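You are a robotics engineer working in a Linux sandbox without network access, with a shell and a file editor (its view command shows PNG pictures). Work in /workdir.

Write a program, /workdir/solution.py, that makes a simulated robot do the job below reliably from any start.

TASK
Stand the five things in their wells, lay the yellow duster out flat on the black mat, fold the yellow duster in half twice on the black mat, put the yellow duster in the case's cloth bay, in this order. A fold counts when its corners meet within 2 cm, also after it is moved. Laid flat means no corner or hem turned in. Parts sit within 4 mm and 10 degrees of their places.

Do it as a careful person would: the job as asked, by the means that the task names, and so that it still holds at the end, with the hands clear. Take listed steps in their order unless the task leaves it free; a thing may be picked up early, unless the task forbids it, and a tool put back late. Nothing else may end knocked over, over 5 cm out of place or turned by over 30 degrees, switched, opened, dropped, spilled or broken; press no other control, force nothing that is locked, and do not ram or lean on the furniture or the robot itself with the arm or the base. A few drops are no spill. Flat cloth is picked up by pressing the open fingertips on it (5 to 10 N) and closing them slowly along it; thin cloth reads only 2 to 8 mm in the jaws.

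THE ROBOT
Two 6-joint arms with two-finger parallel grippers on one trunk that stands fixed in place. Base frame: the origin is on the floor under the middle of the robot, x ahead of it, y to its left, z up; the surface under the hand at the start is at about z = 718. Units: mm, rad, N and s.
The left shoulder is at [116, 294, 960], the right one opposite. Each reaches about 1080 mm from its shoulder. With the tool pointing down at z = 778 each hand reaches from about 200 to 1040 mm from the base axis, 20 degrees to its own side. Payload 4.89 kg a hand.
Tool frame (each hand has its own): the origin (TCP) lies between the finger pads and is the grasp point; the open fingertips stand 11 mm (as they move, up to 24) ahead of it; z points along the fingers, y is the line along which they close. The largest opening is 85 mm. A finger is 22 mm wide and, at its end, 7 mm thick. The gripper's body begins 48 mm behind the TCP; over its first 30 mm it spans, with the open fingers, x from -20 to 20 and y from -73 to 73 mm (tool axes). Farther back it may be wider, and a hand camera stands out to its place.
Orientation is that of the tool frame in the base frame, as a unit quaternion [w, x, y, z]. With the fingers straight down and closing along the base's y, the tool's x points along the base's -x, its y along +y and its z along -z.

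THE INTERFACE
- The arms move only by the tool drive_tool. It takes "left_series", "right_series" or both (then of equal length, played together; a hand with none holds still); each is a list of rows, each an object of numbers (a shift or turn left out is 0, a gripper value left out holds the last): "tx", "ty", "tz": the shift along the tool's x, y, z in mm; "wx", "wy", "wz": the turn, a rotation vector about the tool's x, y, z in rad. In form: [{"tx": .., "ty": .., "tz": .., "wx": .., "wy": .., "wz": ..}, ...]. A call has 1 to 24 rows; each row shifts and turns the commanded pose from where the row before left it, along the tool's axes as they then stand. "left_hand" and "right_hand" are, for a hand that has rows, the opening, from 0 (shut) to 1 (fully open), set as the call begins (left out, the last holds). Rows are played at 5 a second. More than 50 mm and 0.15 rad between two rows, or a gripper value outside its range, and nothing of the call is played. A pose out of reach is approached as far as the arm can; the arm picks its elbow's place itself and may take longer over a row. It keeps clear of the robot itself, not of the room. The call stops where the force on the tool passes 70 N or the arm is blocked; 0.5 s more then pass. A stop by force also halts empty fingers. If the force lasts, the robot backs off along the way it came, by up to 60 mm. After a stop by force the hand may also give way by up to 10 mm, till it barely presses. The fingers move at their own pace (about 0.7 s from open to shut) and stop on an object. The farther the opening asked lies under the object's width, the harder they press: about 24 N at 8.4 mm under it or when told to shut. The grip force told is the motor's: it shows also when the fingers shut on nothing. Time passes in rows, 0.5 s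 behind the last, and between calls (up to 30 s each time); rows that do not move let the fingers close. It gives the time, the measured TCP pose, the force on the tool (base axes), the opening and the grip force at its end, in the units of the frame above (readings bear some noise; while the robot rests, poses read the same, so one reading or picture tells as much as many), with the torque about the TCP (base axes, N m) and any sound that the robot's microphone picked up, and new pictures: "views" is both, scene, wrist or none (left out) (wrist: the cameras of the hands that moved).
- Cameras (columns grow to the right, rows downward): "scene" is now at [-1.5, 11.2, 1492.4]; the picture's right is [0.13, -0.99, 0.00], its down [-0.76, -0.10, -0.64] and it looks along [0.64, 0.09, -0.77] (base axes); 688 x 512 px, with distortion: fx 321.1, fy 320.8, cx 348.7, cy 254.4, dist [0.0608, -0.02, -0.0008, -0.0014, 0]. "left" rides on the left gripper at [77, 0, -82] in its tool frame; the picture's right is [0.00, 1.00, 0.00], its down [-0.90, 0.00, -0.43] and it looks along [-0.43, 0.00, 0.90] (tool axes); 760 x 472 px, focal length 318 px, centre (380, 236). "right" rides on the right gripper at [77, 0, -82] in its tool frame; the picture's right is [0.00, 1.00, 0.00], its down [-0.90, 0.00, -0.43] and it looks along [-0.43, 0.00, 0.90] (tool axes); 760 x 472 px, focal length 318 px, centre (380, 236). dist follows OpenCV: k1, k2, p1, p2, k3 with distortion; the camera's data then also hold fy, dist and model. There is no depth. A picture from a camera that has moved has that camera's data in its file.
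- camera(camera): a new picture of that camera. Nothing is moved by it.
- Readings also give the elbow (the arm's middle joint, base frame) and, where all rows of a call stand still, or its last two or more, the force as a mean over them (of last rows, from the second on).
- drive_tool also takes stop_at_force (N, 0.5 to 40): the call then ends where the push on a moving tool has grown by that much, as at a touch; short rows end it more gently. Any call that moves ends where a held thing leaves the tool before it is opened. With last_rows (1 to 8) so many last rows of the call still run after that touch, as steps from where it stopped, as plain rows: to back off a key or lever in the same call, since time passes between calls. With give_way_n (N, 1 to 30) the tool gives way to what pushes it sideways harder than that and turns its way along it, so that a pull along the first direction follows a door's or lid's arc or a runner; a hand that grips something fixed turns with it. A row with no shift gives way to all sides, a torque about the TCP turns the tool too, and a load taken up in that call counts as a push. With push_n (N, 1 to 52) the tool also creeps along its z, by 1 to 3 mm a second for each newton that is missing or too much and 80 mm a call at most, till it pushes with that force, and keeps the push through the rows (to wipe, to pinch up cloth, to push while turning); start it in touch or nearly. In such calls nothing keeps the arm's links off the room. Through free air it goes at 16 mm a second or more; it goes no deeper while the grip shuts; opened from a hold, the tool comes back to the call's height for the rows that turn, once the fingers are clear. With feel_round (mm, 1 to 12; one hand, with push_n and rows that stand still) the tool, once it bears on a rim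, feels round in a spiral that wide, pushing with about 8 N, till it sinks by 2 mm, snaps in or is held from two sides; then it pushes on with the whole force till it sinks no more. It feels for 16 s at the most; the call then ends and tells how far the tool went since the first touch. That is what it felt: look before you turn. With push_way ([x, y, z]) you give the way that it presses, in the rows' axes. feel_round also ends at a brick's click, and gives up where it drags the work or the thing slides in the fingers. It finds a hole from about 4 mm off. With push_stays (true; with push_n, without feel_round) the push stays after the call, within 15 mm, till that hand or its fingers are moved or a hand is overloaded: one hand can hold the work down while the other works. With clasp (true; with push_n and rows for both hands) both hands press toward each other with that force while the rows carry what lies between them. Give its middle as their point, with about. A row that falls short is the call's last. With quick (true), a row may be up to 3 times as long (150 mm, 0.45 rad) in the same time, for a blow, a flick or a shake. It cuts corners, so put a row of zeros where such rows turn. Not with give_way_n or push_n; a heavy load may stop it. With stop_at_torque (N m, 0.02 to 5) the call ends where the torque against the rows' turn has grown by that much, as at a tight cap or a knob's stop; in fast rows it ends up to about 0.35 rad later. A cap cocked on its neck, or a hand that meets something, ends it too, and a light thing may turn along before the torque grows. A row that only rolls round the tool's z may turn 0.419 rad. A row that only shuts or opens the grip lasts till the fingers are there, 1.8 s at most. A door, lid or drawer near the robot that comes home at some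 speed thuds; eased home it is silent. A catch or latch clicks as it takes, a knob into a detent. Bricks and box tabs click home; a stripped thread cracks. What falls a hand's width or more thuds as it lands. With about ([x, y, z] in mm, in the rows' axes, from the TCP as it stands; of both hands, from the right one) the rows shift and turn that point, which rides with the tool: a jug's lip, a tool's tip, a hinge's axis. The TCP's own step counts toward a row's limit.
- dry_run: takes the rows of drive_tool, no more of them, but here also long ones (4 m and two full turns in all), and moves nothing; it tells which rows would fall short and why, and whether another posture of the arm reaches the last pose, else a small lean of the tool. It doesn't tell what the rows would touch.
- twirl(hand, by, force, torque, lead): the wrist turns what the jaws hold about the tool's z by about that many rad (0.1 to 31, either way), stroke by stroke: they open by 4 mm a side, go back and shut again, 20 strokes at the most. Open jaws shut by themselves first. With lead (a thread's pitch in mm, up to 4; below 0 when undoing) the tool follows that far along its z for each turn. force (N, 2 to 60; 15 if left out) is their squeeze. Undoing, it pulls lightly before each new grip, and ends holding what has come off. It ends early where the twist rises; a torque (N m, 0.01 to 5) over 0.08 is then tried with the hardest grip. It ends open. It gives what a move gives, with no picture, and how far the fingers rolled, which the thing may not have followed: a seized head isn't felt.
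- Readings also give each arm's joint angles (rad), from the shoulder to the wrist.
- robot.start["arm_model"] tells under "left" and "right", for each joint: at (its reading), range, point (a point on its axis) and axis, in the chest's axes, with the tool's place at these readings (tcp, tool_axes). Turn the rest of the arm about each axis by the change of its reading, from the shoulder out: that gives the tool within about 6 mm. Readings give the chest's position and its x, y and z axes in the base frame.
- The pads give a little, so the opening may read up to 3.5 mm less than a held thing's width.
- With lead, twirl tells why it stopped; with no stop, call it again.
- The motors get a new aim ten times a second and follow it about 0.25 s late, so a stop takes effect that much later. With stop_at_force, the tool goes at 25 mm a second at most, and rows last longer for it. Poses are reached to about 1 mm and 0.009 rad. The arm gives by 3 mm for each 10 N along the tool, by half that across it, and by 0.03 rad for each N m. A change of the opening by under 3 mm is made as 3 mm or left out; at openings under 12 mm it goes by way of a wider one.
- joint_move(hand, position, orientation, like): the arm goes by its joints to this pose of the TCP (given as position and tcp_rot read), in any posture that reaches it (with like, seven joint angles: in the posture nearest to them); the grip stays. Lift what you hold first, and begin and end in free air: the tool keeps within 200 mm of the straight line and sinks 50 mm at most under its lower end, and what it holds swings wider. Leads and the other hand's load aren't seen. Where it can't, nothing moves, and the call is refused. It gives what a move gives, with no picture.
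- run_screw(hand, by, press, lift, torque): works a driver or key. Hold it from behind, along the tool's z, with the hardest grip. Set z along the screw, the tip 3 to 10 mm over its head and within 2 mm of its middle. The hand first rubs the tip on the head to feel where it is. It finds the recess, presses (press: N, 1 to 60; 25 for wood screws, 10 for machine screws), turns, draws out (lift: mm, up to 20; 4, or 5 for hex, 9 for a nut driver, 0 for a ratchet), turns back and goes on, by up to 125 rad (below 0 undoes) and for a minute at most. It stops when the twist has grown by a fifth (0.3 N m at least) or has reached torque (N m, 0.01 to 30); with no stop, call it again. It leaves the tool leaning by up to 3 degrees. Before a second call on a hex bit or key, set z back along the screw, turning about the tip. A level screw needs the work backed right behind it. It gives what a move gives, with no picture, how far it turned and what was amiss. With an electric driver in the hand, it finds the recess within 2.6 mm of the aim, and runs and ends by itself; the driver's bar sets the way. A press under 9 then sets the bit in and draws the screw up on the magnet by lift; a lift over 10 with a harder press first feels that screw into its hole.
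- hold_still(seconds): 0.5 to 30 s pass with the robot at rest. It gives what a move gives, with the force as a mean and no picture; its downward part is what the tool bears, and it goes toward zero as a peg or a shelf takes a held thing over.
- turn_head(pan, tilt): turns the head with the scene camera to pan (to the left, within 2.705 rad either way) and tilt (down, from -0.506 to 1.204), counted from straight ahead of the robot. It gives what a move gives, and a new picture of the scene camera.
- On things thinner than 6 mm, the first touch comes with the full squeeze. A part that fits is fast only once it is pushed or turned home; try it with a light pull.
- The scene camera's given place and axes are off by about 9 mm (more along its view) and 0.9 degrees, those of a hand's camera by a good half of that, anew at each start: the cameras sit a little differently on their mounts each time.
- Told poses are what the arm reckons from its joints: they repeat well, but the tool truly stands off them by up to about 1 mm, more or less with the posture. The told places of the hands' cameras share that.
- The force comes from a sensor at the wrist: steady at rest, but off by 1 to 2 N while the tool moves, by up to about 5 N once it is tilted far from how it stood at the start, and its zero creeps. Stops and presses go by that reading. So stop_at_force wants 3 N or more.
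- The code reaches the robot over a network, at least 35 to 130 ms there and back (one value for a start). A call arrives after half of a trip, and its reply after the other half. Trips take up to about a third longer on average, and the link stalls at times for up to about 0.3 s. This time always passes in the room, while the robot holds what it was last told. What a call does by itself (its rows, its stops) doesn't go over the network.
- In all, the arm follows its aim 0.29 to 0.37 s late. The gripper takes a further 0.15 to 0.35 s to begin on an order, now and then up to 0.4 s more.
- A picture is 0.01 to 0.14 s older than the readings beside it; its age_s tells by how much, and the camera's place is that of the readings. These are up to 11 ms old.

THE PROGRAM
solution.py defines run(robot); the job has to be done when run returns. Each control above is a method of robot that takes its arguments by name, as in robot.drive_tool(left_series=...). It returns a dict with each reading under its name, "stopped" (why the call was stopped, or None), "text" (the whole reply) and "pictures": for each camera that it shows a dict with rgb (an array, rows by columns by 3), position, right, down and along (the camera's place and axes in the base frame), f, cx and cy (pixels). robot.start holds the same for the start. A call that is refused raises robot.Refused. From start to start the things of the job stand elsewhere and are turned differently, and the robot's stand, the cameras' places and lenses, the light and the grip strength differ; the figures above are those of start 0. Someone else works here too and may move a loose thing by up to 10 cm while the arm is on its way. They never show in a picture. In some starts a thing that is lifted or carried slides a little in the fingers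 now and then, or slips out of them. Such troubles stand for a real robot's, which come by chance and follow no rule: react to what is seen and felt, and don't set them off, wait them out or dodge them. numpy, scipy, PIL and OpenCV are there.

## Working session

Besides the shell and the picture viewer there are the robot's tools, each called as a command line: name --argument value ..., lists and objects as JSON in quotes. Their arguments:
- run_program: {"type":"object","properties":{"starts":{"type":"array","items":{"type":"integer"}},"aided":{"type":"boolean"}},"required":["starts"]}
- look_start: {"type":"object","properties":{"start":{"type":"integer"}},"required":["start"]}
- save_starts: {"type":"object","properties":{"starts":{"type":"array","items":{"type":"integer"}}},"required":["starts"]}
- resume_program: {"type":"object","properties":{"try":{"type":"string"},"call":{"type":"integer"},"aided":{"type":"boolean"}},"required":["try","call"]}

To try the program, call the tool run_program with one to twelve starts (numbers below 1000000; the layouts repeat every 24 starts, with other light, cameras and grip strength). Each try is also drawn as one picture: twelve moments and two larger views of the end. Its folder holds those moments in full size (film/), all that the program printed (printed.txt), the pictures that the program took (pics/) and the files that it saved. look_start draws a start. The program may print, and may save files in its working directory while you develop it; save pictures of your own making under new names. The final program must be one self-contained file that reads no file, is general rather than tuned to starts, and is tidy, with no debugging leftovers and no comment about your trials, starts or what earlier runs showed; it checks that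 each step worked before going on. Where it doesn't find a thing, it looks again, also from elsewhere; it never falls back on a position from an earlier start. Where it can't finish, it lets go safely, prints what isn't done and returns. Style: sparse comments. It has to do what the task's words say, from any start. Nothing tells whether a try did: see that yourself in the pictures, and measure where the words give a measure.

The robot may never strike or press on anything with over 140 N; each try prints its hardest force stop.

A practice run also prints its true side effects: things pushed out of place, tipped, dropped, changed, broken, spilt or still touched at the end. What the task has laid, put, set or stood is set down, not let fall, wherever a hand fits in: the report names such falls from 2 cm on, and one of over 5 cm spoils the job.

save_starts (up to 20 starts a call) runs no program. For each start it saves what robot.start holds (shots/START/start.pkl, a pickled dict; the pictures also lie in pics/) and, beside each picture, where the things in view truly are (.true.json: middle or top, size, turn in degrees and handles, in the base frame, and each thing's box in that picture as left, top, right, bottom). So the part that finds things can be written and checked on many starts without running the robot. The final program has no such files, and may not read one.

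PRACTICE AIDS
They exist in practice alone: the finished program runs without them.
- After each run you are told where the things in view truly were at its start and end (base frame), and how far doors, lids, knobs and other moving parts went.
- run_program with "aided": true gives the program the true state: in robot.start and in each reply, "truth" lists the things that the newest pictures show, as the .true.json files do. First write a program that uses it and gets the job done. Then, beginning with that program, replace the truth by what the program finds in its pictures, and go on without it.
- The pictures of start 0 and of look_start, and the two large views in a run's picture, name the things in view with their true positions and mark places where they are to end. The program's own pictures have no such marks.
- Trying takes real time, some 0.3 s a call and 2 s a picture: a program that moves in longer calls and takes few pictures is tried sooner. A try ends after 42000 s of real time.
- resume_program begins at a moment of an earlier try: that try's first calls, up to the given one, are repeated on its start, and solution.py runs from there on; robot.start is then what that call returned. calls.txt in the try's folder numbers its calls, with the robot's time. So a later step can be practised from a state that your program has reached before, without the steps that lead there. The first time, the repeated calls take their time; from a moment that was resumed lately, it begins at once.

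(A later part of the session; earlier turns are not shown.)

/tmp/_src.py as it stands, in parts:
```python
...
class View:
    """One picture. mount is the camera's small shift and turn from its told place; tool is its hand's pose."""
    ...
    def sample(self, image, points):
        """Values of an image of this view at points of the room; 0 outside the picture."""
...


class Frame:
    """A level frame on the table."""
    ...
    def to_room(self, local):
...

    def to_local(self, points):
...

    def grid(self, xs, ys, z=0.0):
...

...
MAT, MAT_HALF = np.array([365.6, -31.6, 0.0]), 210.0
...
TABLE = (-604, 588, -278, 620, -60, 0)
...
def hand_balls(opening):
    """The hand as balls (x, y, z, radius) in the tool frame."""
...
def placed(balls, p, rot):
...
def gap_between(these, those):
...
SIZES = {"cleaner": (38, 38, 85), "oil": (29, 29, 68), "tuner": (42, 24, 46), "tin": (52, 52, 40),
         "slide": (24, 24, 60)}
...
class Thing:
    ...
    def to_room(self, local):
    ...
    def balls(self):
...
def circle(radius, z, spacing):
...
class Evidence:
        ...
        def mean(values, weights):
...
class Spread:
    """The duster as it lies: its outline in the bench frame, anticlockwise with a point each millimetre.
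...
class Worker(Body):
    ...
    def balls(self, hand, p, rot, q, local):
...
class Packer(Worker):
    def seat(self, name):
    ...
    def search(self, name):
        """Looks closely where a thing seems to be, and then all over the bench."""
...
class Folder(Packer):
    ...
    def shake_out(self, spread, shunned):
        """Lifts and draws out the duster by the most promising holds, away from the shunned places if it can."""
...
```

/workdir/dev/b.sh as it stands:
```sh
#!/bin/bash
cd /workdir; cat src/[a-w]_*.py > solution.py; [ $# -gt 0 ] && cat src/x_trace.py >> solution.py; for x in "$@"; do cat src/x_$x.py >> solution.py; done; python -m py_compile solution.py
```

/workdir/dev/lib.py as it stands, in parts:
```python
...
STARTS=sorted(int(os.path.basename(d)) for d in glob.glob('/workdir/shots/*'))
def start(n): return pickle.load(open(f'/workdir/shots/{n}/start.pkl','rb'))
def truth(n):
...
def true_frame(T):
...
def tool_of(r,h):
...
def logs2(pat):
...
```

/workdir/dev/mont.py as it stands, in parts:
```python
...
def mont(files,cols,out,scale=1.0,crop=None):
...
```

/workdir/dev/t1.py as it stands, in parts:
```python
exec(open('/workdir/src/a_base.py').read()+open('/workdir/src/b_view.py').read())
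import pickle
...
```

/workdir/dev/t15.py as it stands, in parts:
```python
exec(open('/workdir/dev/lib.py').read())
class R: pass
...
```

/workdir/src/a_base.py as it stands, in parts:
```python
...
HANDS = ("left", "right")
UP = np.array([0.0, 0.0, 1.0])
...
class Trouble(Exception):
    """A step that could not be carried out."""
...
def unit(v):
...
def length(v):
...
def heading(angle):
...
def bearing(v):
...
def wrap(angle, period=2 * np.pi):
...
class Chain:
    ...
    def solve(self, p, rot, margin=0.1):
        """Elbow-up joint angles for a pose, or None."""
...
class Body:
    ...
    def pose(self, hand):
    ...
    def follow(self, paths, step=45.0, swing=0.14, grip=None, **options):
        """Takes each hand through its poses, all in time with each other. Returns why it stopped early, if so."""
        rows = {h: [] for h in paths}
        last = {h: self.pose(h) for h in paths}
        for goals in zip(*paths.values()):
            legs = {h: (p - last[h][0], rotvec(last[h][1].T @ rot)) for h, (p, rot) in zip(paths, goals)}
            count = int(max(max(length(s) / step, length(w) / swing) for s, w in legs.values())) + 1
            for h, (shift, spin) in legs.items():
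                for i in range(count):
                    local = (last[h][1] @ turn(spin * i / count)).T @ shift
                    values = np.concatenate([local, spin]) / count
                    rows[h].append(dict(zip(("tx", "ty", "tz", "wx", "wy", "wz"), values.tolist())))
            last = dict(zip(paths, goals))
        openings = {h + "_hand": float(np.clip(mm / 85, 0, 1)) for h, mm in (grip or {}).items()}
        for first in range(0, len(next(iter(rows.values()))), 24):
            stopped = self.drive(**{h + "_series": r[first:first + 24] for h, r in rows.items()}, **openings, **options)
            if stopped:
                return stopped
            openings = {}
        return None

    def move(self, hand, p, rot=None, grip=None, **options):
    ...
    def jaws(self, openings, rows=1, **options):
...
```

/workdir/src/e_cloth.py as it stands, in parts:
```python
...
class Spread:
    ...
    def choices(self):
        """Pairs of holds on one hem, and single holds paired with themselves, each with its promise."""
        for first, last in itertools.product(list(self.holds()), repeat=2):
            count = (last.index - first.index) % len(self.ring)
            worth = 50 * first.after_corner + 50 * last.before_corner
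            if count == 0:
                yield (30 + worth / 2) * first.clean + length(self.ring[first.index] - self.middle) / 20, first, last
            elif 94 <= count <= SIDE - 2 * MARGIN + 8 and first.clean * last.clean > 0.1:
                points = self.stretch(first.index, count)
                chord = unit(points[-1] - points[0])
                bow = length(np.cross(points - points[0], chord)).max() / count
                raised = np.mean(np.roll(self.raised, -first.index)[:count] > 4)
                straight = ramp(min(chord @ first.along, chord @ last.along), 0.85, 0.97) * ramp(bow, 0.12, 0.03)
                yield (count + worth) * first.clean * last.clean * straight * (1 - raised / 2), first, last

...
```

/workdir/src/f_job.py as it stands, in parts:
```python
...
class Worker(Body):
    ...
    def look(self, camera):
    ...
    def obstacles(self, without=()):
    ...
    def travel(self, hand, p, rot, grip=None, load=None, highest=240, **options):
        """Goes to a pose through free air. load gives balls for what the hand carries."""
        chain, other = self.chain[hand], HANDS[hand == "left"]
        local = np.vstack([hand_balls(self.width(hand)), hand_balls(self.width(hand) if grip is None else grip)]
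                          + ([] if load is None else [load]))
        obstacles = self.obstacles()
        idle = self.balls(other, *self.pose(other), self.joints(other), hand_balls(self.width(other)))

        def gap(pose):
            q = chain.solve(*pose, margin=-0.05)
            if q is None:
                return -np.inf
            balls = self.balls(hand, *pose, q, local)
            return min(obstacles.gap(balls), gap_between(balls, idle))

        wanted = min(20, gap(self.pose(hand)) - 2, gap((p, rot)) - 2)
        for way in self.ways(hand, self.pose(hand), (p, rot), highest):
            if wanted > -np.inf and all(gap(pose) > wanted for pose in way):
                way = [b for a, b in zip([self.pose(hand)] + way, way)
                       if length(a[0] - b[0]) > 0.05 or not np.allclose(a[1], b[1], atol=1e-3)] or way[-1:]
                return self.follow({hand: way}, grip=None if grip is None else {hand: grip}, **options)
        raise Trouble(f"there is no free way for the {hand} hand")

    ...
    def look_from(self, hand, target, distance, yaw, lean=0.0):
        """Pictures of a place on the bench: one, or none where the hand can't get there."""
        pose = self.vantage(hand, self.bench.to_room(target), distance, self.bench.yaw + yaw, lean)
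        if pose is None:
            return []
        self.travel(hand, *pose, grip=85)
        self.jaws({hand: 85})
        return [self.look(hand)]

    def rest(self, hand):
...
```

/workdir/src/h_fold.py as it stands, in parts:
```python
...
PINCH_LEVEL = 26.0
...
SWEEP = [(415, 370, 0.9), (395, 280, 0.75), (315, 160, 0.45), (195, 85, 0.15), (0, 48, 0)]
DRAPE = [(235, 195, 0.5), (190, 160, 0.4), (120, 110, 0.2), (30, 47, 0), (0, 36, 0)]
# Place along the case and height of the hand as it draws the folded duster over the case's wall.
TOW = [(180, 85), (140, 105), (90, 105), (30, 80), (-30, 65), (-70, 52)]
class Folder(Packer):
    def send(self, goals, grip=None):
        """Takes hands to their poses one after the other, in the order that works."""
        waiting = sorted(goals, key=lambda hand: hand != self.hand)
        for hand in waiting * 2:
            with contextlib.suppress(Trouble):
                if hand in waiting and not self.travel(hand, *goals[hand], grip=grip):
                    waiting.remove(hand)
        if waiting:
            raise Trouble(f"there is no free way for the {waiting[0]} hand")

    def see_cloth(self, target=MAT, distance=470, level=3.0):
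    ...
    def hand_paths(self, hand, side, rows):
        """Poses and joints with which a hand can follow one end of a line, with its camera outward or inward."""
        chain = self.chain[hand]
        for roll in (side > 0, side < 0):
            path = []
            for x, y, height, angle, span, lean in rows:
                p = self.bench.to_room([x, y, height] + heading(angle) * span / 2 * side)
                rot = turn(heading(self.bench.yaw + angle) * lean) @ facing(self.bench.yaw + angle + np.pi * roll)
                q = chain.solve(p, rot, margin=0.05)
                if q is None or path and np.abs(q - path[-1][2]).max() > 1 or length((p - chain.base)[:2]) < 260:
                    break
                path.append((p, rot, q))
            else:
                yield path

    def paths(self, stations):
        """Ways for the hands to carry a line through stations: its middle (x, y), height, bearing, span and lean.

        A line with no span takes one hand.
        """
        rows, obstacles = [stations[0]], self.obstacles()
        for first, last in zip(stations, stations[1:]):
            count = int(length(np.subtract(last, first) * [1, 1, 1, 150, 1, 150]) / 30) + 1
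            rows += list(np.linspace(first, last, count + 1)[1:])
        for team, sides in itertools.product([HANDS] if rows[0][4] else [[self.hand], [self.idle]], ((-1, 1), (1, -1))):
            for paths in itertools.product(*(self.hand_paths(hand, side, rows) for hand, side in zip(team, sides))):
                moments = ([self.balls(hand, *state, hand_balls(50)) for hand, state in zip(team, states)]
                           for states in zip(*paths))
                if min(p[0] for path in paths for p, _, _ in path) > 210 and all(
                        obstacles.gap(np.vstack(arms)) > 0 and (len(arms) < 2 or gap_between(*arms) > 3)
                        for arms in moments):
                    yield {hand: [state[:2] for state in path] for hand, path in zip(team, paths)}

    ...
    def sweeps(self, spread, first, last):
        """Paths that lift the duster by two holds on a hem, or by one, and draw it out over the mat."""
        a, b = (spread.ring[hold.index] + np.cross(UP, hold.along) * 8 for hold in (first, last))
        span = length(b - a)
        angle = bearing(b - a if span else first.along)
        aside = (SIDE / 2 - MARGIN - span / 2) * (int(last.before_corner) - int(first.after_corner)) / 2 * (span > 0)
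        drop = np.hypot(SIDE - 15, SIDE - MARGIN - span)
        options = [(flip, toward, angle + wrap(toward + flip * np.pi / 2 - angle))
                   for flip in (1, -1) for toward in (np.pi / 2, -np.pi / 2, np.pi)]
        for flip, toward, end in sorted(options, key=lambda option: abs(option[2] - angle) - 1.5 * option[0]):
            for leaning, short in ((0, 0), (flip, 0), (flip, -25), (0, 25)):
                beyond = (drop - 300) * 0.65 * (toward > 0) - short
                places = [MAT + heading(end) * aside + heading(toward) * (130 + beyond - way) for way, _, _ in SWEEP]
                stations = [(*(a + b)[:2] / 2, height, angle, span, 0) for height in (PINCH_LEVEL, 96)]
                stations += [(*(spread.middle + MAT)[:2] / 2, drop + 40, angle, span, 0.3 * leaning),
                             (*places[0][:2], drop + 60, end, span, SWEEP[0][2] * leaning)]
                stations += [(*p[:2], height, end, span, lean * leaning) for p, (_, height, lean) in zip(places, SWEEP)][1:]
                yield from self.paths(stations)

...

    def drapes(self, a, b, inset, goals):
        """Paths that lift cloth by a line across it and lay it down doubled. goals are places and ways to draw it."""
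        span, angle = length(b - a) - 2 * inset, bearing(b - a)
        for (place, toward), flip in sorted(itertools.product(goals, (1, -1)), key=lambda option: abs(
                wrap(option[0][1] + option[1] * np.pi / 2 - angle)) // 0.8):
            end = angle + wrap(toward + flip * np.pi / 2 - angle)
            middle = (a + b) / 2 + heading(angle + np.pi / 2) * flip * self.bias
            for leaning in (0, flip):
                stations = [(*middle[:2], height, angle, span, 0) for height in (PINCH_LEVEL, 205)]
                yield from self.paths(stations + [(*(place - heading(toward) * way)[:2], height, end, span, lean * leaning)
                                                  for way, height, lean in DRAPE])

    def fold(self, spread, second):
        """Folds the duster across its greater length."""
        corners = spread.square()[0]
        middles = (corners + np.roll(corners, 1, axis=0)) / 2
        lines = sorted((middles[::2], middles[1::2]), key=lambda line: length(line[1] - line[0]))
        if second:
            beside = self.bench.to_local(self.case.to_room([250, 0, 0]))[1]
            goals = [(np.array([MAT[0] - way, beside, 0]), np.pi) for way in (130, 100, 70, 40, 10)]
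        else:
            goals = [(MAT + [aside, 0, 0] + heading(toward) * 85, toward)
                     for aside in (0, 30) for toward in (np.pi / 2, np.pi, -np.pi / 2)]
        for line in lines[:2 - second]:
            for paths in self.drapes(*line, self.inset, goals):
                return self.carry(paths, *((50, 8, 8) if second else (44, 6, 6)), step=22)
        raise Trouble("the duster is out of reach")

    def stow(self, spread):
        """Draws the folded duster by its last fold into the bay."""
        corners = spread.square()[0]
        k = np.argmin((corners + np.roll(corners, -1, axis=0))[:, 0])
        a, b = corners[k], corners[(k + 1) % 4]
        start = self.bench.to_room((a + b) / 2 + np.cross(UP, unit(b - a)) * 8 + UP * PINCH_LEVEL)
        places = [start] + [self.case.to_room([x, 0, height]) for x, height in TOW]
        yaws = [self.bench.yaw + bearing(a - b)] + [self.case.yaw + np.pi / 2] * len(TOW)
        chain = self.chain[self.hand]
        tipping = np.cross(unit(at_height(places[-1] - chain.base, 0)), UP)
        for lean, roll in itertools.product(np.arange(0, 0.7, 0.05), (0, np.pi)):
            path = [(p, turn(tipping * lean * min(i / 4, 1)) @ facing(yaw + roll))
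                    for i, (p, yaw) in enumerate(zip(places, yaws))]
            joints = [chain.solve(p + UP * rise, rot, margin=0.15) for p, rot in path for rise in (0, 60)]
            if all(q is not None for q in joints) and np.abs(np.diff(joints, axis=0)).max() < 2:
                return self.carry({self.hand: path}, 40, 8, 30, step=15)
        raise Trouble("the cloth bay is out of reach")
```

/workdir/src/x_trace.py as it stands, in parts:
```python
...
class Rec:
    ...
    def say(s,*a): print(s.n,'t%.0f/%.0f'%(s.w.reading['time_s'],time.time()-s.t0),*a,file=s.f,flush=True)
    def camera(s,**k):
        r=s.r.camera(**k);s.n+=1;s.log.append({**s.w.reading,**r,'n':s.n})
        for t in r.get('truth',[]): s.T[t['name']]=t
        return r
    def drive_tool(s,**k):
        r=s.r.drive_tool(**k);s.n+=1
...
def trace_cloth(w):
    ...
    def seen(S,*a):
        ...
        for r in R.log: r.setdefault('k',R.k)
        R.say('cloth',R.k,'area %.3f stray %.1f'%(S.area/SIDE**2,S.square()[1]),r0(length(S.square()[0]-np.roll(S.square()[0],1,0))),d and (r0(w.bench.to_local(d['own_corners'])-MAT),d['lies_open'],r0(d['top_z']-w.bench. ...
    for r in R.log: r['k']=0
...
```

```bash
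cd /workdir && for d in runs/026_*; do echo $d; grep -v carry $d/trace.txt | sed -E 's/^[0-9]+ t[0-9/]+ //; s/, /,/g' | awk '/FOLD1/{f=1} {if(!f) sub(/\(\[\[.*\]\],/,""); print}' | cut -c1-170; done; python dev/cl.py '026_*' 9 0.45
```

```text
runs/026_start1
cloth 1 area 0.302 stray 39.3 [258,105,240,181] 0.3,48,[131.3,218.2])
pinch [('l',[0,43,27],0.0,([0.1,0.2,1.0],0))]
cloth 2 area 0.314 stray 36.9 [257,114,253,177] 0.31,49,[131.3,219.0])
pinch [('l',[-119,38,25],2.4,([0.5,1.0,0.4],0))]
cloth 3 area 0.466 stray 52.8 [148,327,227,231] 0.45,38,[124.6,240.9])
pinch [('l',[-48,-67,25],2.4,([0.2,0.5,0.3],1)),('r',[-95,76,25],2.0,([0.2,0.5,0.5],0))]
cloth 4 area 0.907 stray 29.1 [317,334,314,248] 0.89,28,[309.8,433.9])
pinch [('l',[124,-133,25],2.4,([0.4,0.8,0.2],1)),('r',[137,120,25],2.4,([0.4,0.6,0.2],1))]
cloth 5 area 0.994 stray 3.8 [315,316,312,310] 1.0,9,[313.0,442.6])
FOLD1
pinch [('l',[3,-140,26],2.8,''),('r',[6,133,26],2.4,'')]
cloth 6 area 0.516 stray 6.2 [160,319,159,318] ([[52,-161,0],[52,157,2],[59,158,3],[56,-157,7]],0.51,15,[9.3,319.0])
FOLD2
pinch [('l',[-76,2,26],4.0,''),('r',[35,0,27],6.8,'')]
cloth 7 area 0.264 stray 7.0 [163,165,159,159] ([[8,106,12],[-14,96,0],[-16,105,1],[6,107,19]],0.26,30,[10.0,29.7])
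STOW
pinch [('l',[-141,35,27],5.6,'')]
cloth 8 area 0.257 stray 5.2 [155,161,162,158] ([[-287,105,21],[-289,98,19],[-293,107,17],[-288,104,24]],0.25,35,[9.3,10.0])
end
runs/026_start16
cloth 1 area 0.286 stray 34.3 [289,88,250,136] 0.28,70,[110.4,201.3])
pinch [('r',[-52,81,26],2.4,([0.4,0.2,0.4],0))]
cloth 2 area 0.451 stray 23.9 [142,312,188,253] 0.44,27,[84.6,202.6])
pinch [('r',[-20,-68,27],3.2,([0.6,1.1,0.5],1))]
cloth 3 area 0.446 stray 24.9 [247,137,310,193] 0.43,28,[86.3,192.6])
pinch [('r',[33,-79,27],2.4,([0.2,0.4,0.4],0))]
cloth 4 area 0.545 stray 36.4 [148,312,270,279] 0.52,35,[213.3,314.7])
pinch [('l',[-50,-132,26],2.4,([0.9,1.3,0.8],1)),('r',[-87,57,26],2.4,([0.4,0.2,0.4],0))]
cloth 5 area 0.994 stray 5.3 [313,314,315,311] 0.98,15,[308.4,444.1])
FOLD1
pinch [('l',[-11,-131,26],5.6,''),('r',[-6,141,26],2.8,'')]
cloth 6 area 0.516 stray 10.0 [162,316,158,320] ([[58,-153,6],[54,-153,3],[44,164,2],[55,152,5]],0.51,17,[17.3,318.1])
FOLD2
end
runs/026_start2
cloth 1 area 0.315 stray 41.6 [297,91,223,171] 0.3,71,[118.7,213.8])
pinch [('l',[41,108,27],3.0,([0.2,1.2,0.2],1))]
cloth 2 area 0.330 stray 42.9 [299,98,217,183] 0.32,70,[118.7,213.8])
pinch [('l',[27,125,26],2.2,([0.2,0.8,0.4],0))]
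TROUBLE in see_cloth there is no free way for the left hand
end
runs/026_start29
cloth 1 area 0.278 stray 35.6 [310,85,233,141] 0.27,54,[122.7,208.0])
pinch [('r',[-133,129,26],2.1,([0.4,2.4,0.4],0))]
cloth 2 area 0.461 stray 32.9 [147,313,196,248] 0.44,37,[100.5,195.5])
pinch [('l',[-30,-62,26],2.4,([0.2,1.1,0.3],1)),('r',[-95,104,27],2.7,([0.3,0.6,1.2],0))]
cloth 3 area 0.465 stray 34.6 [251,149,314,194] 0.45,37,[107.6,196.7])
pinch [('r',[-34,-63,26],2.4,([0.4,1.9,1.1],1))]
cloth 4 area 0.517 stray 82.3 [363,208,415,106] 0.51,32,[196.2,417.2])
pinch [('r',[181,46,26],2.4,([0.3,1.4,0.2],1))]
cloth 5 area 0.645 stray 39.8 [213,326,344,284] 0.63,35,[265.2,420.5])
pinch [('l',[-53,-139,26],2.4,([0.3,1.0,0.4],0)),('r',[90,-53,26],2.4,([0.5,1.4,0.2],0))]
cloth 6 area 1.006 stray 3.4 [318,317,318,306] 0.98,15,[312.0,442.0])
FOLD1
pinch [('l',[-26,-123,26],2.4,''),('r',[-14,149,26],2.4,'')]
cloth 7 area 0.518 stray 6.0 [159,321,161,315] ([[51,160,2],[52,-157,2],[59,-160,2],[56,155,12]],0.5,16,[12.2,320.1])
FOLD2
pinch [('l',[-75,2,26],3.9,''),('r',[36,1,27],3.6,'')]
cloth 8 area 0.288 stray 19.3 [177,177,172,155] ([[32,29,8],[42,41,11],[15,106,2],[6,104,2]],0.29,30,[16.4,80.3])
STOW
pinch [('l',[-139,39,26],2.1,'')]
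cloth 9 area 0.280 stray 26.9 [185,180,164,148] ([[-255,55,28],[-267,68,40],[-307,130,19],[-305,120,19]],0.3,41,[21.6,91.5])
end
runs/026_start31
cloth 1 area 0.290 stray 49.3 [319,202,114,148] 0.29,58,[105.0,200.6])
pinch [('l',[-19,72,26],2.4,([0.2,0.2,0.5],1))]
cloth 2 area 0.551 stray 37.4 [127,412,206,309] 0.55,37,[186.5,406.6])
pinch [('l',[-113,104,26],2.4,([1.2,2.6,0.8],0)),('r',[-45,193,26],9.2,([1.1,1.0,0.5],0))]
cloth 3 area 0.544 stray 40.2 [141,413,203,293] 0.54,35,[184.6,403.9])
pinch [('l',[17,214,74],0.0,([0.4,0.7,0.7],1)),('r',[63,15,274],0.0,([0.5,0.5,1.4],1))]
cloth 4 area 0.545 stray 41.4 [138,413,208,293] 0.54,35,[184.6,403.9])
pinch [('r',[-5,-132,25],2.4,([0.2,0.2,0.3],1))]
cloth 5 area 0.527 stray 46.1 [186,402,174,260] 0.52,31,[234.1,377.6])
pinch [('l',[31,194,26],2.4,([0.3,0.4,0.7],1))]
cloth 6 area 0.580 stray 68.5 [234,356,175,374] 0.56,49,[206.0,426.5])
pinch [('l',[41,-158,25],2.4,([0.3,1.9,0.4],1)),('r',[110,-66,25],2.4,([0.9,1.2,0.5],0))]
cloth 7 area 0.772 stray 31.2 [237,277,285,324] 0.76,31,[286.3,390.0])
pinch [('l',[-110,-134,25],2.4,([0.5,0.6,0.3],1)),('r',[-120,111,26],2.8,([0.4,0.6,0.4],1))]
cloth 8 area 0.777 stray 29.8 [246,260,293,331] 0.76,29,[290.4,394.0])
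pinch [('l',[-84,134,26],2.4,([0.4,1.2,0.4],0)),('r',[61,145,25],2.4,([0.7,0.4,0.3],0))]
cloth 9 area 0.947 stray 35.3 [321,303,290,314] 0.94,15,[313.3,431.3])
pinch [('l',[-111,-124,25],2.4,([0.0,0.1,0.4],1)),('r',[142,-126,25],2.4,([0.0,0.7,0.2],1))]
cloth 10 area 0.983 stray 4.0 [316,316,310,302] 0.97,15,[309.8,442.0])
FOLD1
pinch [('l',[2,-137,26],4.3,''),('r',[1,132,26],2.4,'')]
cloth 11 area 0.514 stray 4.4 [160,316,158,321] ([[58,-161,7],[51,-161,0],[51,156,3],[57,153,2]],0.53,15,[9.5,316.8])
FOLD2
pinch [('l',[-76,0,26],4.8,''),('r',[34,-2,27],6.0,'')]
cloth 12 area 0.271 stray 10.3 [163,167,163,162] ([[17,107,8],[15,99,3],[11,99,2],[2,101,0]],0.27,27,[9.6,18.4])
STOW
pinch [('l',[-142,36,27],5.2,'')]
cloth 13 area 0.260 stray 9.4 [157,165,159,160] ([[-290,108,26],[-289,98,20],[-291,100,19],[-292,101,17]],0.26,38,[11.5,12.2])
end
runs/026_start36
cloth 1 area 0.309 stray 34.2 [260,83,238,185] 0.31,59,[120.7,216.9])
pinch [('r',[-2,62,25],2.3,([0.3,0.4,0.6],1))]
cloth 2 area 0.418 stray 75.4 [166,363,87,394] 0.42,51,[158.5,399.7])
pinch [('l',[70,-27,26],2.3,([0.3,0.3,1.4],1)),('r',[30,160,25],2.3,([0.3,0.6,1.1],0))]
cloth 3 area 0.968 stray 28.7 [302,305,318,316] 0.97,17,[314.5,442.9])
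pinch [('l',[-110,147,25],2.3,([0.2,0.0,0.2],1)),('r',[139,145,25],2.3,([0.6,0.3,0.2],1))]
cloth 4 area 1.004 stray 3.4 [314,316,315,313] 1.0,9,[315.0,446.8])
FOLD1
pinch [('l',[-141,7,25],2.3,''),('r',[133,7,25],2.3,'')]
cloth 5 area 0.510 stray 8.0 [321,163,316,153] ([[-157,-50,1],[-152,-21,12],[160,-52,1],[157,-59,1]],0.49,18,[31.8,316.7])
FOLD2
pinch [('l',[-1,-33,26],4.0,''),('r',[1,76,26],4.3,'')]
cloth 6 area 0.264 stray 6.5 [163,164,162,156] ([[4,-33,2],[-8,-1,2],[18,-36,2],[15,-41,6]],0.26,31,[34.5,46.3])
STOW
pinch [('l',[-138,30,28],3.6,'')]
cloth 7 area 0.308 stray 4.6 [154,160,163,160] ([[-305,-46,18],[-297,-35,18],[-294,-46,18],[-293,-45,20]],0.26,46,[11.6,13.3])
end
```

View /workdir/dev/m1.png

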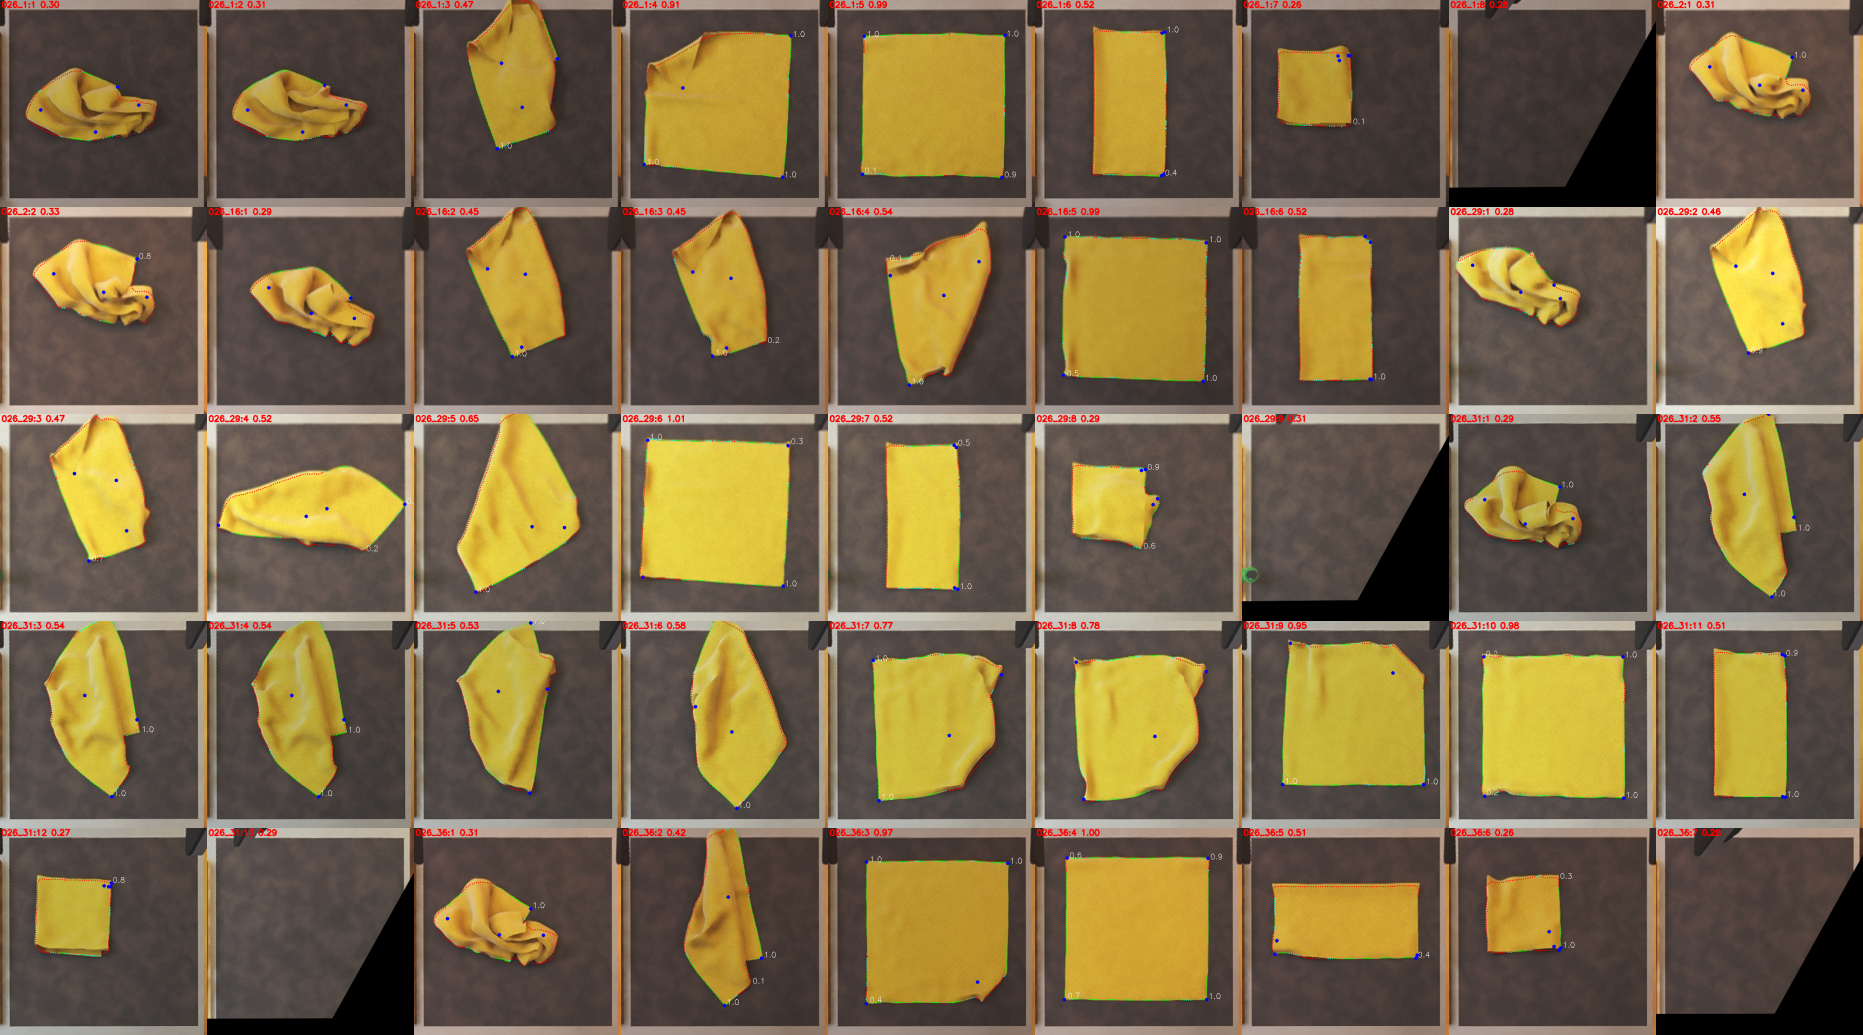

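```bash
cd /workdir
grep -n -B1 -A2 "274" runs/026_start31/trace.txt | cut -c1-200; sed -n 62,74p runs/026_start31/calls.txt | cut -c1-330; grep -n "FOLD\|STOW" runs/026_*/trace.txt; tail -4 runs/026_start2/trace.txt; cat > dev/zz.py <<'EOF'
exec(open('/workdir/dev/lib.py').read())
import re
ims=[]
for tag,V,F,white,T in logs2(sys.argv[1]):
    if not re.search(sys.argv[4],tag): continue
    V=V();c=F.to_local(T['centre']);H=int(os.environ.get('H',125));t=np.arange(-H,H,H/200)
    for v in V[:int(os.environ.get('N',3))]:
        im=v.sample(v.rgb,F.grid(c[0]+t,c[1]-t,c[2]))[...,::-1].astype(np.uint8).copy()
        for p in F.to_local(T['own_corners']): cv2.circle(im,(int((p[0]-c[0]+H)*200/H),int((H-p[1]+c[1])*200/H)),2,(255,0,0),-1)
        cv2.putText(im,tag,(3,16),0,.6,(0,0,255),2);ims.append(im)
mont(ims,int(sys.argv[2]),'/workdir/dev/m1.png',float(sys.argv[3]))
EOF
python dev/zz.py '026_*' 6 0.75 '_1:[78]|_29:8|_31:12|_36:[67]'
```

```text
7-65 t136/179 cloth 3 area 0.544 stray 40.2 [141, 413, 203, 293] ([[74, 11, 0], [18, -160, 3], [-41, 65, 0], [6, 244, 0]], 0.54, 35, [184.6, 403.9])
8:70 t151/191 pinch [('l', [17, 214, 74], 0.0, ([0.4, 0.7, 0.7], 1)), ('r', [63, 15, 274], 0.0, ([0.5, 0.5, 1.4], 1))]
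9-72 t154/194 carry False [('l', [18, 214, 133]), ('r', [63, 15, 333])]
10-82 t175/212 cloth 4 area 0.545 stray 41.4 [138, 413, 208, 293] ([[74, 11, 0], [18, -160, 3], [-41, 65, 0], [6, 244, 0]], 0.54, 35, [184.6, 403.9])
62 130.0 s camera
63 134.4 s drive_tool
64 135.5 s drive_tool
65 135.6 s camera
66 141.4 s drive_tool
67 145.5 s drive_tool
68 146.5 s drive_tool
69 147.9 s drive_tool
70 150.7 s drive_tool
71 153.0 s drive_tool
72 154.4 s drive_tool
73 158.6 s drive_tool
74 162.7 s drive_tool
runs/026_start1/trace.txt:14:106 t237/413 FOLD1
runs/026_start1/trace.txt:18:126 t293/519 FOLD2
runs/026_start1/trace.txt:22:146 t350/709 STOW
runs/026_start16/trace.txt:14:111 t276/444 FOLD1
runs/026_start16/trace.txt:18:132 t334/562 FOLD2
runs/026_start29/trace.txt:17:129 t311/500 FOLD1
runs/026_start29/trace.txt:21:150 t369/621 FOLD2
runs/026_start29/trace.txt:25:170 t423/791 STOW
runs/026_start31/trace.txt:29:202 t490/821 FOLD1
runs/026_start31/trace.txt:33:223 t552/963 FOLD2
runs/026_start31/trace.txt:37:243 t608/1148 STOW
runs/026_start36/trace.txt:11:89 t205/321 FOLD1
runs/026_start36/trace.txt:15:109 t254/426 FOLD2
runs/026_start36/trace.txt:19:130 t313/564 STOW
51 t101/116 pinch [('l', [27, 125, 26], 2.2, ([0.2, 0.8, 0.4], 0))]
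56 t117/170 carry True [('l', [1, 202, 104])]
57 t118/171 TROUBLE in see_cloth there is no free way for the left hand
57 t118/171 end
```

View /workdir/dev/m1.png

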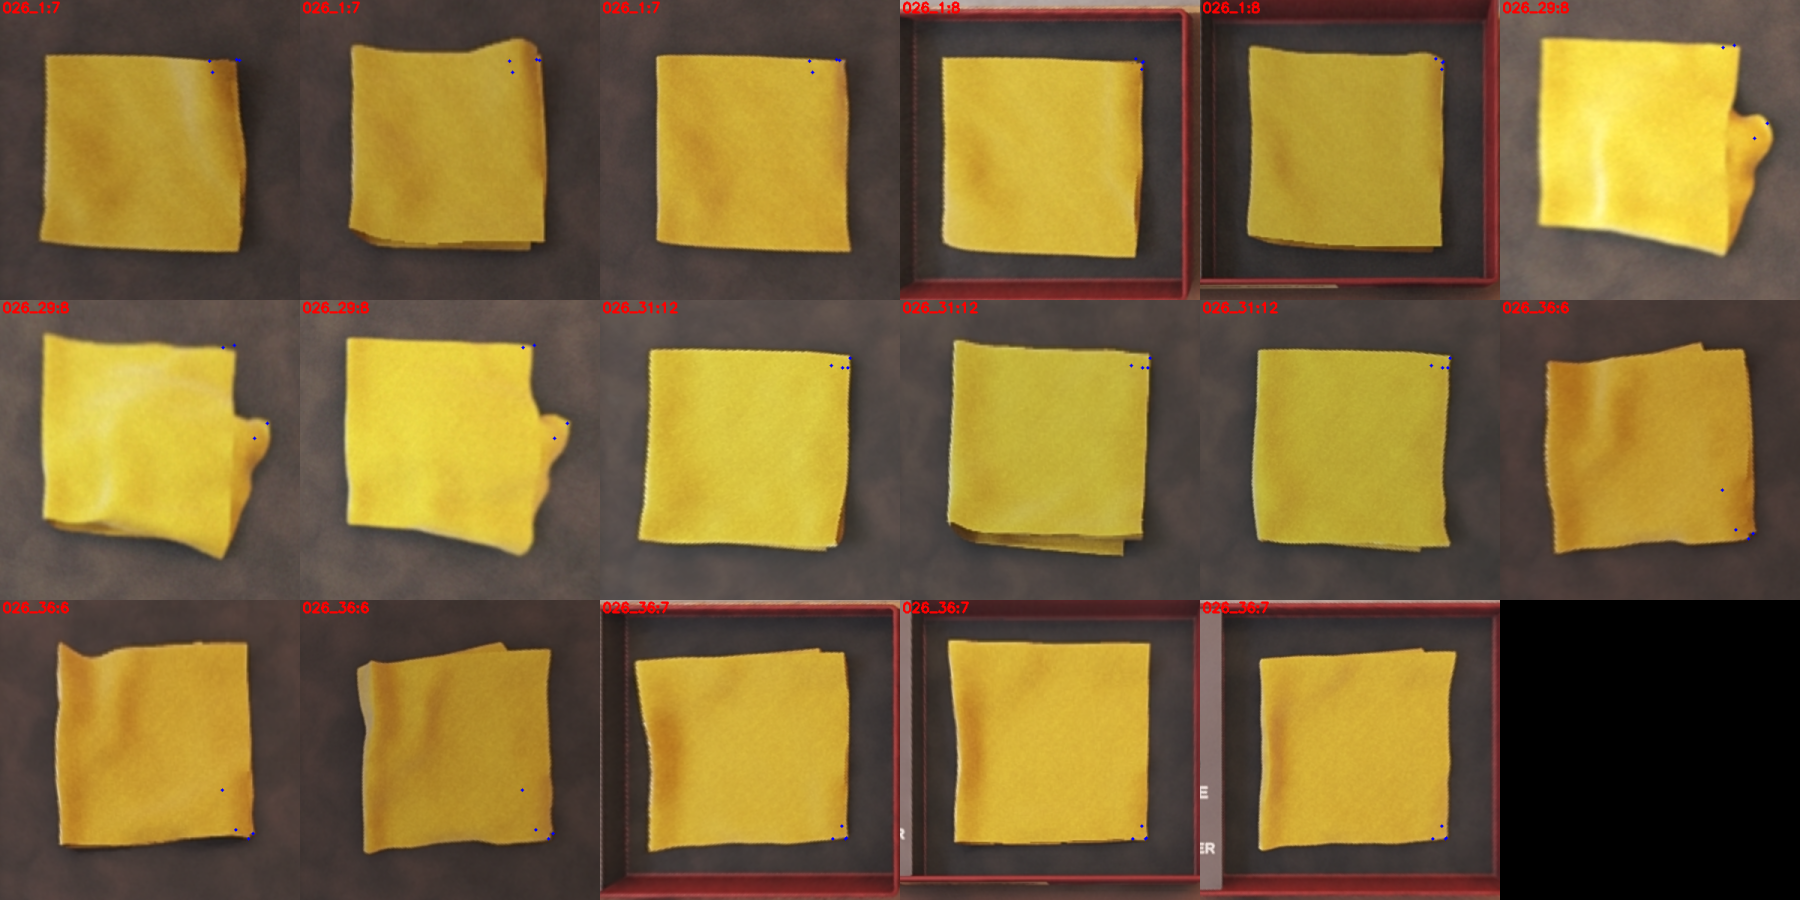

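```bash
cd /workdir && cat >> dev/lib.py <<'EOF'
def offline(run,k):
    D=pickle.load(open('/workdir/runs/%s/log2.pkl'%run,'rb'))
    class R: pass
    r=R();r.start=D['start'];w=Folder(r);w.bench=w.case=Frame(*D['bench']);w.mount=D['mount'];w.white=D['white'];w.hand=D['hand'];w.idle=HANDS[w.hand=='left']
    rs=[r for r in D['log'] if r.get('k')==k];w.reading=rs[-1]
    return w,[View(p,D['mount'][c],tool_of(r,c),r[c+'_width']) for r in rs for c,p in r['pictures'].items() if c!='scene'][-3:]
EOF
cat > dev/t18.py <<'EOF'
exec(open('/workdir/dev/lib.py').read())
w,V=offline('026_start31',3);S=Spread(V,w.bench,w.white)
def carry(P,*a):
    print({h:w.bench.to_local(p[0][0])-MAT for h,p in P.items()})
    for dz in (70,150,220,250,270,300,350):
        B=[w.balls(h,P[h][0][0]+UP*z,P[h][0][1],w.chain[h].solve(P[h][0][0]+UP*z,P[h][0][1],-1),hand_balls(50)) for h,z in (('left',70),('right',dz))]
        G=length(B[0][:,None,:3]-B[1][:,:3])-B[0][:,3:]-B[1][:,3];print(dz,G.min(),np.array(np.unravel_index(G.argmin(),G.shape))-len(hand_balls(50)),w.chain['right'].solve(P['right'][0][0]+UP*dz,P['right'][0][1],-1))
    return True
w.carry=carry;w.shake_out(S,[MAT+[-45,193,0]])
w,V=offline('026_start2',2);S=Spread(V,w.bench,w.white)
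def carry(P,*a):
    p,r=P['left'][-1];print(w.bench.to_local(p)-MAT,[w.chain['left'].solve(p+UP*z,r,-1) for z in(0,56,100,200,350)]);return True
w.carry=carry;w.shake_out(S,[MAT+[41,108,0]])
print(V[0].tool[0],w.chain['left'].solve(*V[0].tool))
EOF
python dev/t18.py
```

```text
{'left': array([ 15.97, 214.86,  26.  ]), 'right': array([64.56, 12.78, 26.  ])}
70 11.065050147686904 [14 -3] [0.38 0.5  1.83 2.33 1.57 0.94]
150 11.81703766066002 [14 -5] [0.38 0.38 1.76 2.14 1.57 0.94]
220 12.672838592709994 [14 -6] [0.38 0.3  1.67 1.97 1.57 0.94]
250 22.107940014595357 [14 -6] [0.38 0.28 1.62 1.9  1.57 0.94]
270 26.09563745376569 [  6 -36] [0.38 0.26 1.58 1.85 1.57 0.94]
300 36.41566513688919 [  6 -36] [0.38 0.25 1.53 1.77 1.57 0.94]
350 48.07573330820826 [ 14 -50] [0.38 0.23 1.42 1.65 1.57 0.94]
[ -0.   203.97  48.  ] [array([0.61, 1.44, 0.14, 1.59, 1.57, 1.33]), None, None, None, None]
[ 554.5 -158.9 1067.3] [0.7  0.67 0.86 1.51 1.62 1.85]
```

```bash
cd /workdir && python - <<'EOF'
s=open('src/a_base.py').read()
s=s.replace('''        rows = {h: [] for h in paths}
''','''        rows, aims = {h: [] for h in paths}, {h: [] for h in paths}
''').replace('''values.tolist())))
''','''values.tolist())))
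                    aims[h].append(last[h][0] + shift * (i + 1) / count)
''').replace('''                return stopped
            openings = {}''','''                return stopped
            if any(length(self.pose(h)[0] - aims[h][first:first + 24][-1]) > 15 for h in paths):
                return "an arm fell short"
            openings = {}''')
open('src/a_base.py','w').write(s)

s=open('src/f_job.py').read()
s=s.replace('''        wanted = min(20,''','''        if gap(self.pose(hand)) == -np.inf:
            self.move(hand, self.pose(hand)[0] + unit(chain.base + UP * 100 - self.pose(hand)[0]) * 40)
        wanted = min(20,''')
s=s.replace('gap_between(balls, idle))','gap_between(balls, idle) - 15)')
s=s.replace('''        if pose is None:
            return []
        self.travel(hand, *pose, grip=85)
        self.jaws({hand: 85})
        return [self.look(hand)]
''','''        with contextlib.suppress(Trouble):
            if pose and not self.travel(hand, *pose, grip=85):
                self.jaws({hand: 85})
                return [self.look(hand)]
        return []
''')
open('src/f_job.py','w').write(s)

s=open('src/h_fold.py').read()
a=s.index('    def drapes');b=s.index('    def stow')
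s=s[:a]+'''    def drapes(self, a, b, inset, goals):
        """Paths that lift cloth by a line across it and lay it down doubled. goals are places and ways to draw it.

        It is drawn in over the table's edge, which keeps its tips from being tucked under.
        """
        span, angle, middle = length(b - a) - 2 * inset, bearing(b - a), (a + b)[:2] / 2
        for place, toward in goals:
            edge = min((place - [x, y, 0]) @ -heading(toward) for x in TABLE[:2] for y in TABLE[2:4]) * -1
            drape = [(edge + 50, 205), (edge + 45, 120), (edge - 30, 95), (60, 62), (0, 42)]
            for swing in sorted((wrap(toward + side * np.pi / 2 - angle) for side in (-1, 1)), key=abs):
                yield from self.paths([(*middle, height, angle, span, 0) for height in (PINCH_LEVEL, 205)] + [
                    (*(place - heading(toward) * way)[:2], height, angle + swing, span, 0) for way, height in drape])

    def fold(self, spread, second):
        """Folds the duster in half; the second fold comes to face the case."""
        corners = spread.square()[0]
        middles = (corners + np.roll(corners, 1, axis=0)) / 2
        lines, beside = [middles[::2], middles[1::2]], self.bench.to_local(self.case.to_room([250, 0, 0]))[1]
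        if second:
            lines = [min(lines, key=lambda line: length(line[1] - line[0]))]
            goals = [(np.array([MAT[0] - way, beside, 0]), np.pi) for way in (130, 100, 70, 40, 10)]
        else:
            lines.sort(key=lambda line: abs(line[1] - line[0])[1])
            goals = [(MAT + [aside, way, 0], np.pi / 2) for way in (100, 60, 20) for aside in (0, 35)]
        for line in lines:
            for paths in self.drapes(*line, 23 if second else 20, goals):
                return self.carry(paths, *((50, 8, 8) if second else (44, 6, 6)), step=22)
        raise Trouble("the duster is out of reach")

'''+s[b:]
s=s.replace('''DRAPE = [(235, 195, 0.5), (190, 160, 0.4), (120, 110, 0.2), (30, 47, 0), (0, 36, 0)]
''','')
s=s.replace('''        for first, last in zip(stations, stations[1:]):
''','''        for first, last in zip(stations, stations[1:]):
''').replace('''        for team, sides in itertools.product([HANDS]''','''        rows.append(rows[-1] + [0, 0, 60, 0, 0, 0])
        for team, sides in itertools.product([HANDS]''').replace("[state[:2] for state in path]","[state[:2] for state in path[:-1]]").replace("gap_between(*arms) > 3","gap_between(*arms) > 18")
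s=s.replace('''                if q is None or path and np.abs(q - path[-1][2]).max() > 1 or length((p - chain.base)[:2]) < 260:
''','''                if q is None or q[2] < 0.25 or p[0] < 210 or path and np.abs(q - path[-1][2]).max() > 1:
''').replace('''if min(p[0] for path in paths for p, _, _ in path) > 210 and all(
                        obstacles.gap(np.vstack(arms)) > 0 and (len(arms) < 2 or gap_between(*arms) > 18)
                        for arms in moments):''','''if all(obstacles.gap(np.vstack(arms)) > 0 and (len(arms) < 2 or gap_between(*arms) > 18)
                       for arms in moments):''')
s=s.replace("for leaning, short in ((0, 0), (flip, 0), (flip, -25), (0, 25)):","for leaning, short in ((0, 0), (flip, 0), (flip, -25), (0, 25), (0, 60)):")
open('src/h_fold.py','w').write(s)
s=open('src/e_cloth.py').read()
s=s.replace('94 <= count','108 <= count')
open('src/e_cloth.py','w').write(s)
s=open('src/x_trace.py').read()
s=s.replace('''        return r
    def save''','''        elif 'short' in r['text']: s.say('   SHORT',[l for l in r['text'].split('\\n') if 'short' in l][0][:250])
        return r
    def save''')
open('src/x_trace.py','w').write(s)
EOF
cat > dev/t19.py <<'EOF'
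exec(open('/workdir/dev/lib.py').read())
class R: pass
class Sq:
    def __init__(s,c,a,b): s.c=MAT+[*c,0]+np.array([(-a,-b,0),(a,-b,0),(a,b,0),(-a,b,0)])/2
    def square(s): return s.c,0
for n in STARTS:
    r=R();r.start=start(n);w=Folder(r);w.bench=w.case=true_frame(truth(n));w.hand,w.idle=sorted(HANDS, key=lambda h: length(w.bench.to_room([-180,0,0]) - w.chain[h].base))
    w.things={k:w.seat(k) for k in SIZES};out=[]
    def carry(P,*a,**k):
        e=np.mean([w.bench.to_local(p[-1][0])-MAT for p in P.values()],0)[:2];p=list(P.values())[0][-1]
        out.append(e.round().astype(int).tolist() if len(P)>1 else (round(np.degrees(np.arccos(-p[1][2,2]))),round(w.obstacles().gap(placed(hand_balls(40),*p)))));return e
    w.carry=carry
    try:
        e=w.fold(Sq((0,0),315,315),0);e=w.fold(Sq(e-[0,78],317,160),1);w.stow(Sq(e+[70,0],160,160))
    except Trouble as t: out.append(t)
    print(n,*out,end=' | ')
EOF
python dev/t19.py
```

```text
0 [0, 100] the duster is out of reach | 1 [0, 100] the duster is out of reach | 2 [0, 100] the duster is out of reach | 3 [0, 100] the duster is out of reach | 4 [0, 100] the duster is out of reach | 5 [0, 100] the duster is out of reach | 6 [0, 100] the duster is out of reach | 7 [0, 100] the duster is out of reach | 8 [0, 100] the duster is out of reach | 9 [0, 100] the duster is out of reach | 10 [0, 100] the duster is out of reach | 11 [0, 100] the duster is out of reach | 12 [0, 100] the duster is out of reach | 13 [0, 100] the duster is out of reach | 14 [0, 100] the duster is out of reach | 15 [0, 100] the duster is out of reach | 16 [0, 100] the duster is out of reach | 17 [0, 100] the duster is out of reach | 18 [0, 100] the duster is out of reach | 19 [35, 100] the duster is out of reach | 20 the duster is out of reach | 21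 [0, 100] the duster is out of reach | 22 [0, 100] the duster is out of reach | 23 [0, 100] the duster is out of reach | 24 [0, 100] the duster is out of reach | 25 [0, 100] the duster is out of reach | 35 [0, 100] the duster is out of reach | 43 [35, 100] the duster is out of reach | 44 [0, 100] the duster is out of reach | 47 [0, 100] the duster is out of reach | 48 [0, 100] the duster is out of reach | 49 [0, 100] the duster is out of reach | 59 [0, 100] the duster is out of reach | 67 [35, 100] the duster is out of reach | 68 [0, 100] the duster is out of reach | 71 [0, 100] the duster is out of reach | 92 [0, 100] the duster is out of reach | 116 [0, 100] the duster is out of reach | 1000 [0, 100] the duster is out of reach | 1001 [0, 100] the duster is out of reach | 1002 [0, 100] the duster is out of reach | 1003 [0, 100] the duster is out of reach | 1004 [0, 100] the duster is out of reach | 1005 [0, 100] the duster is out of reach | 1006 [0, 100] the duster is out of reach | 1007 [0, 100] the duster is out of reach | 1008 [0, 100] the duster is out of reach | 1009 [0, 100] the duster is out of reach | 
```

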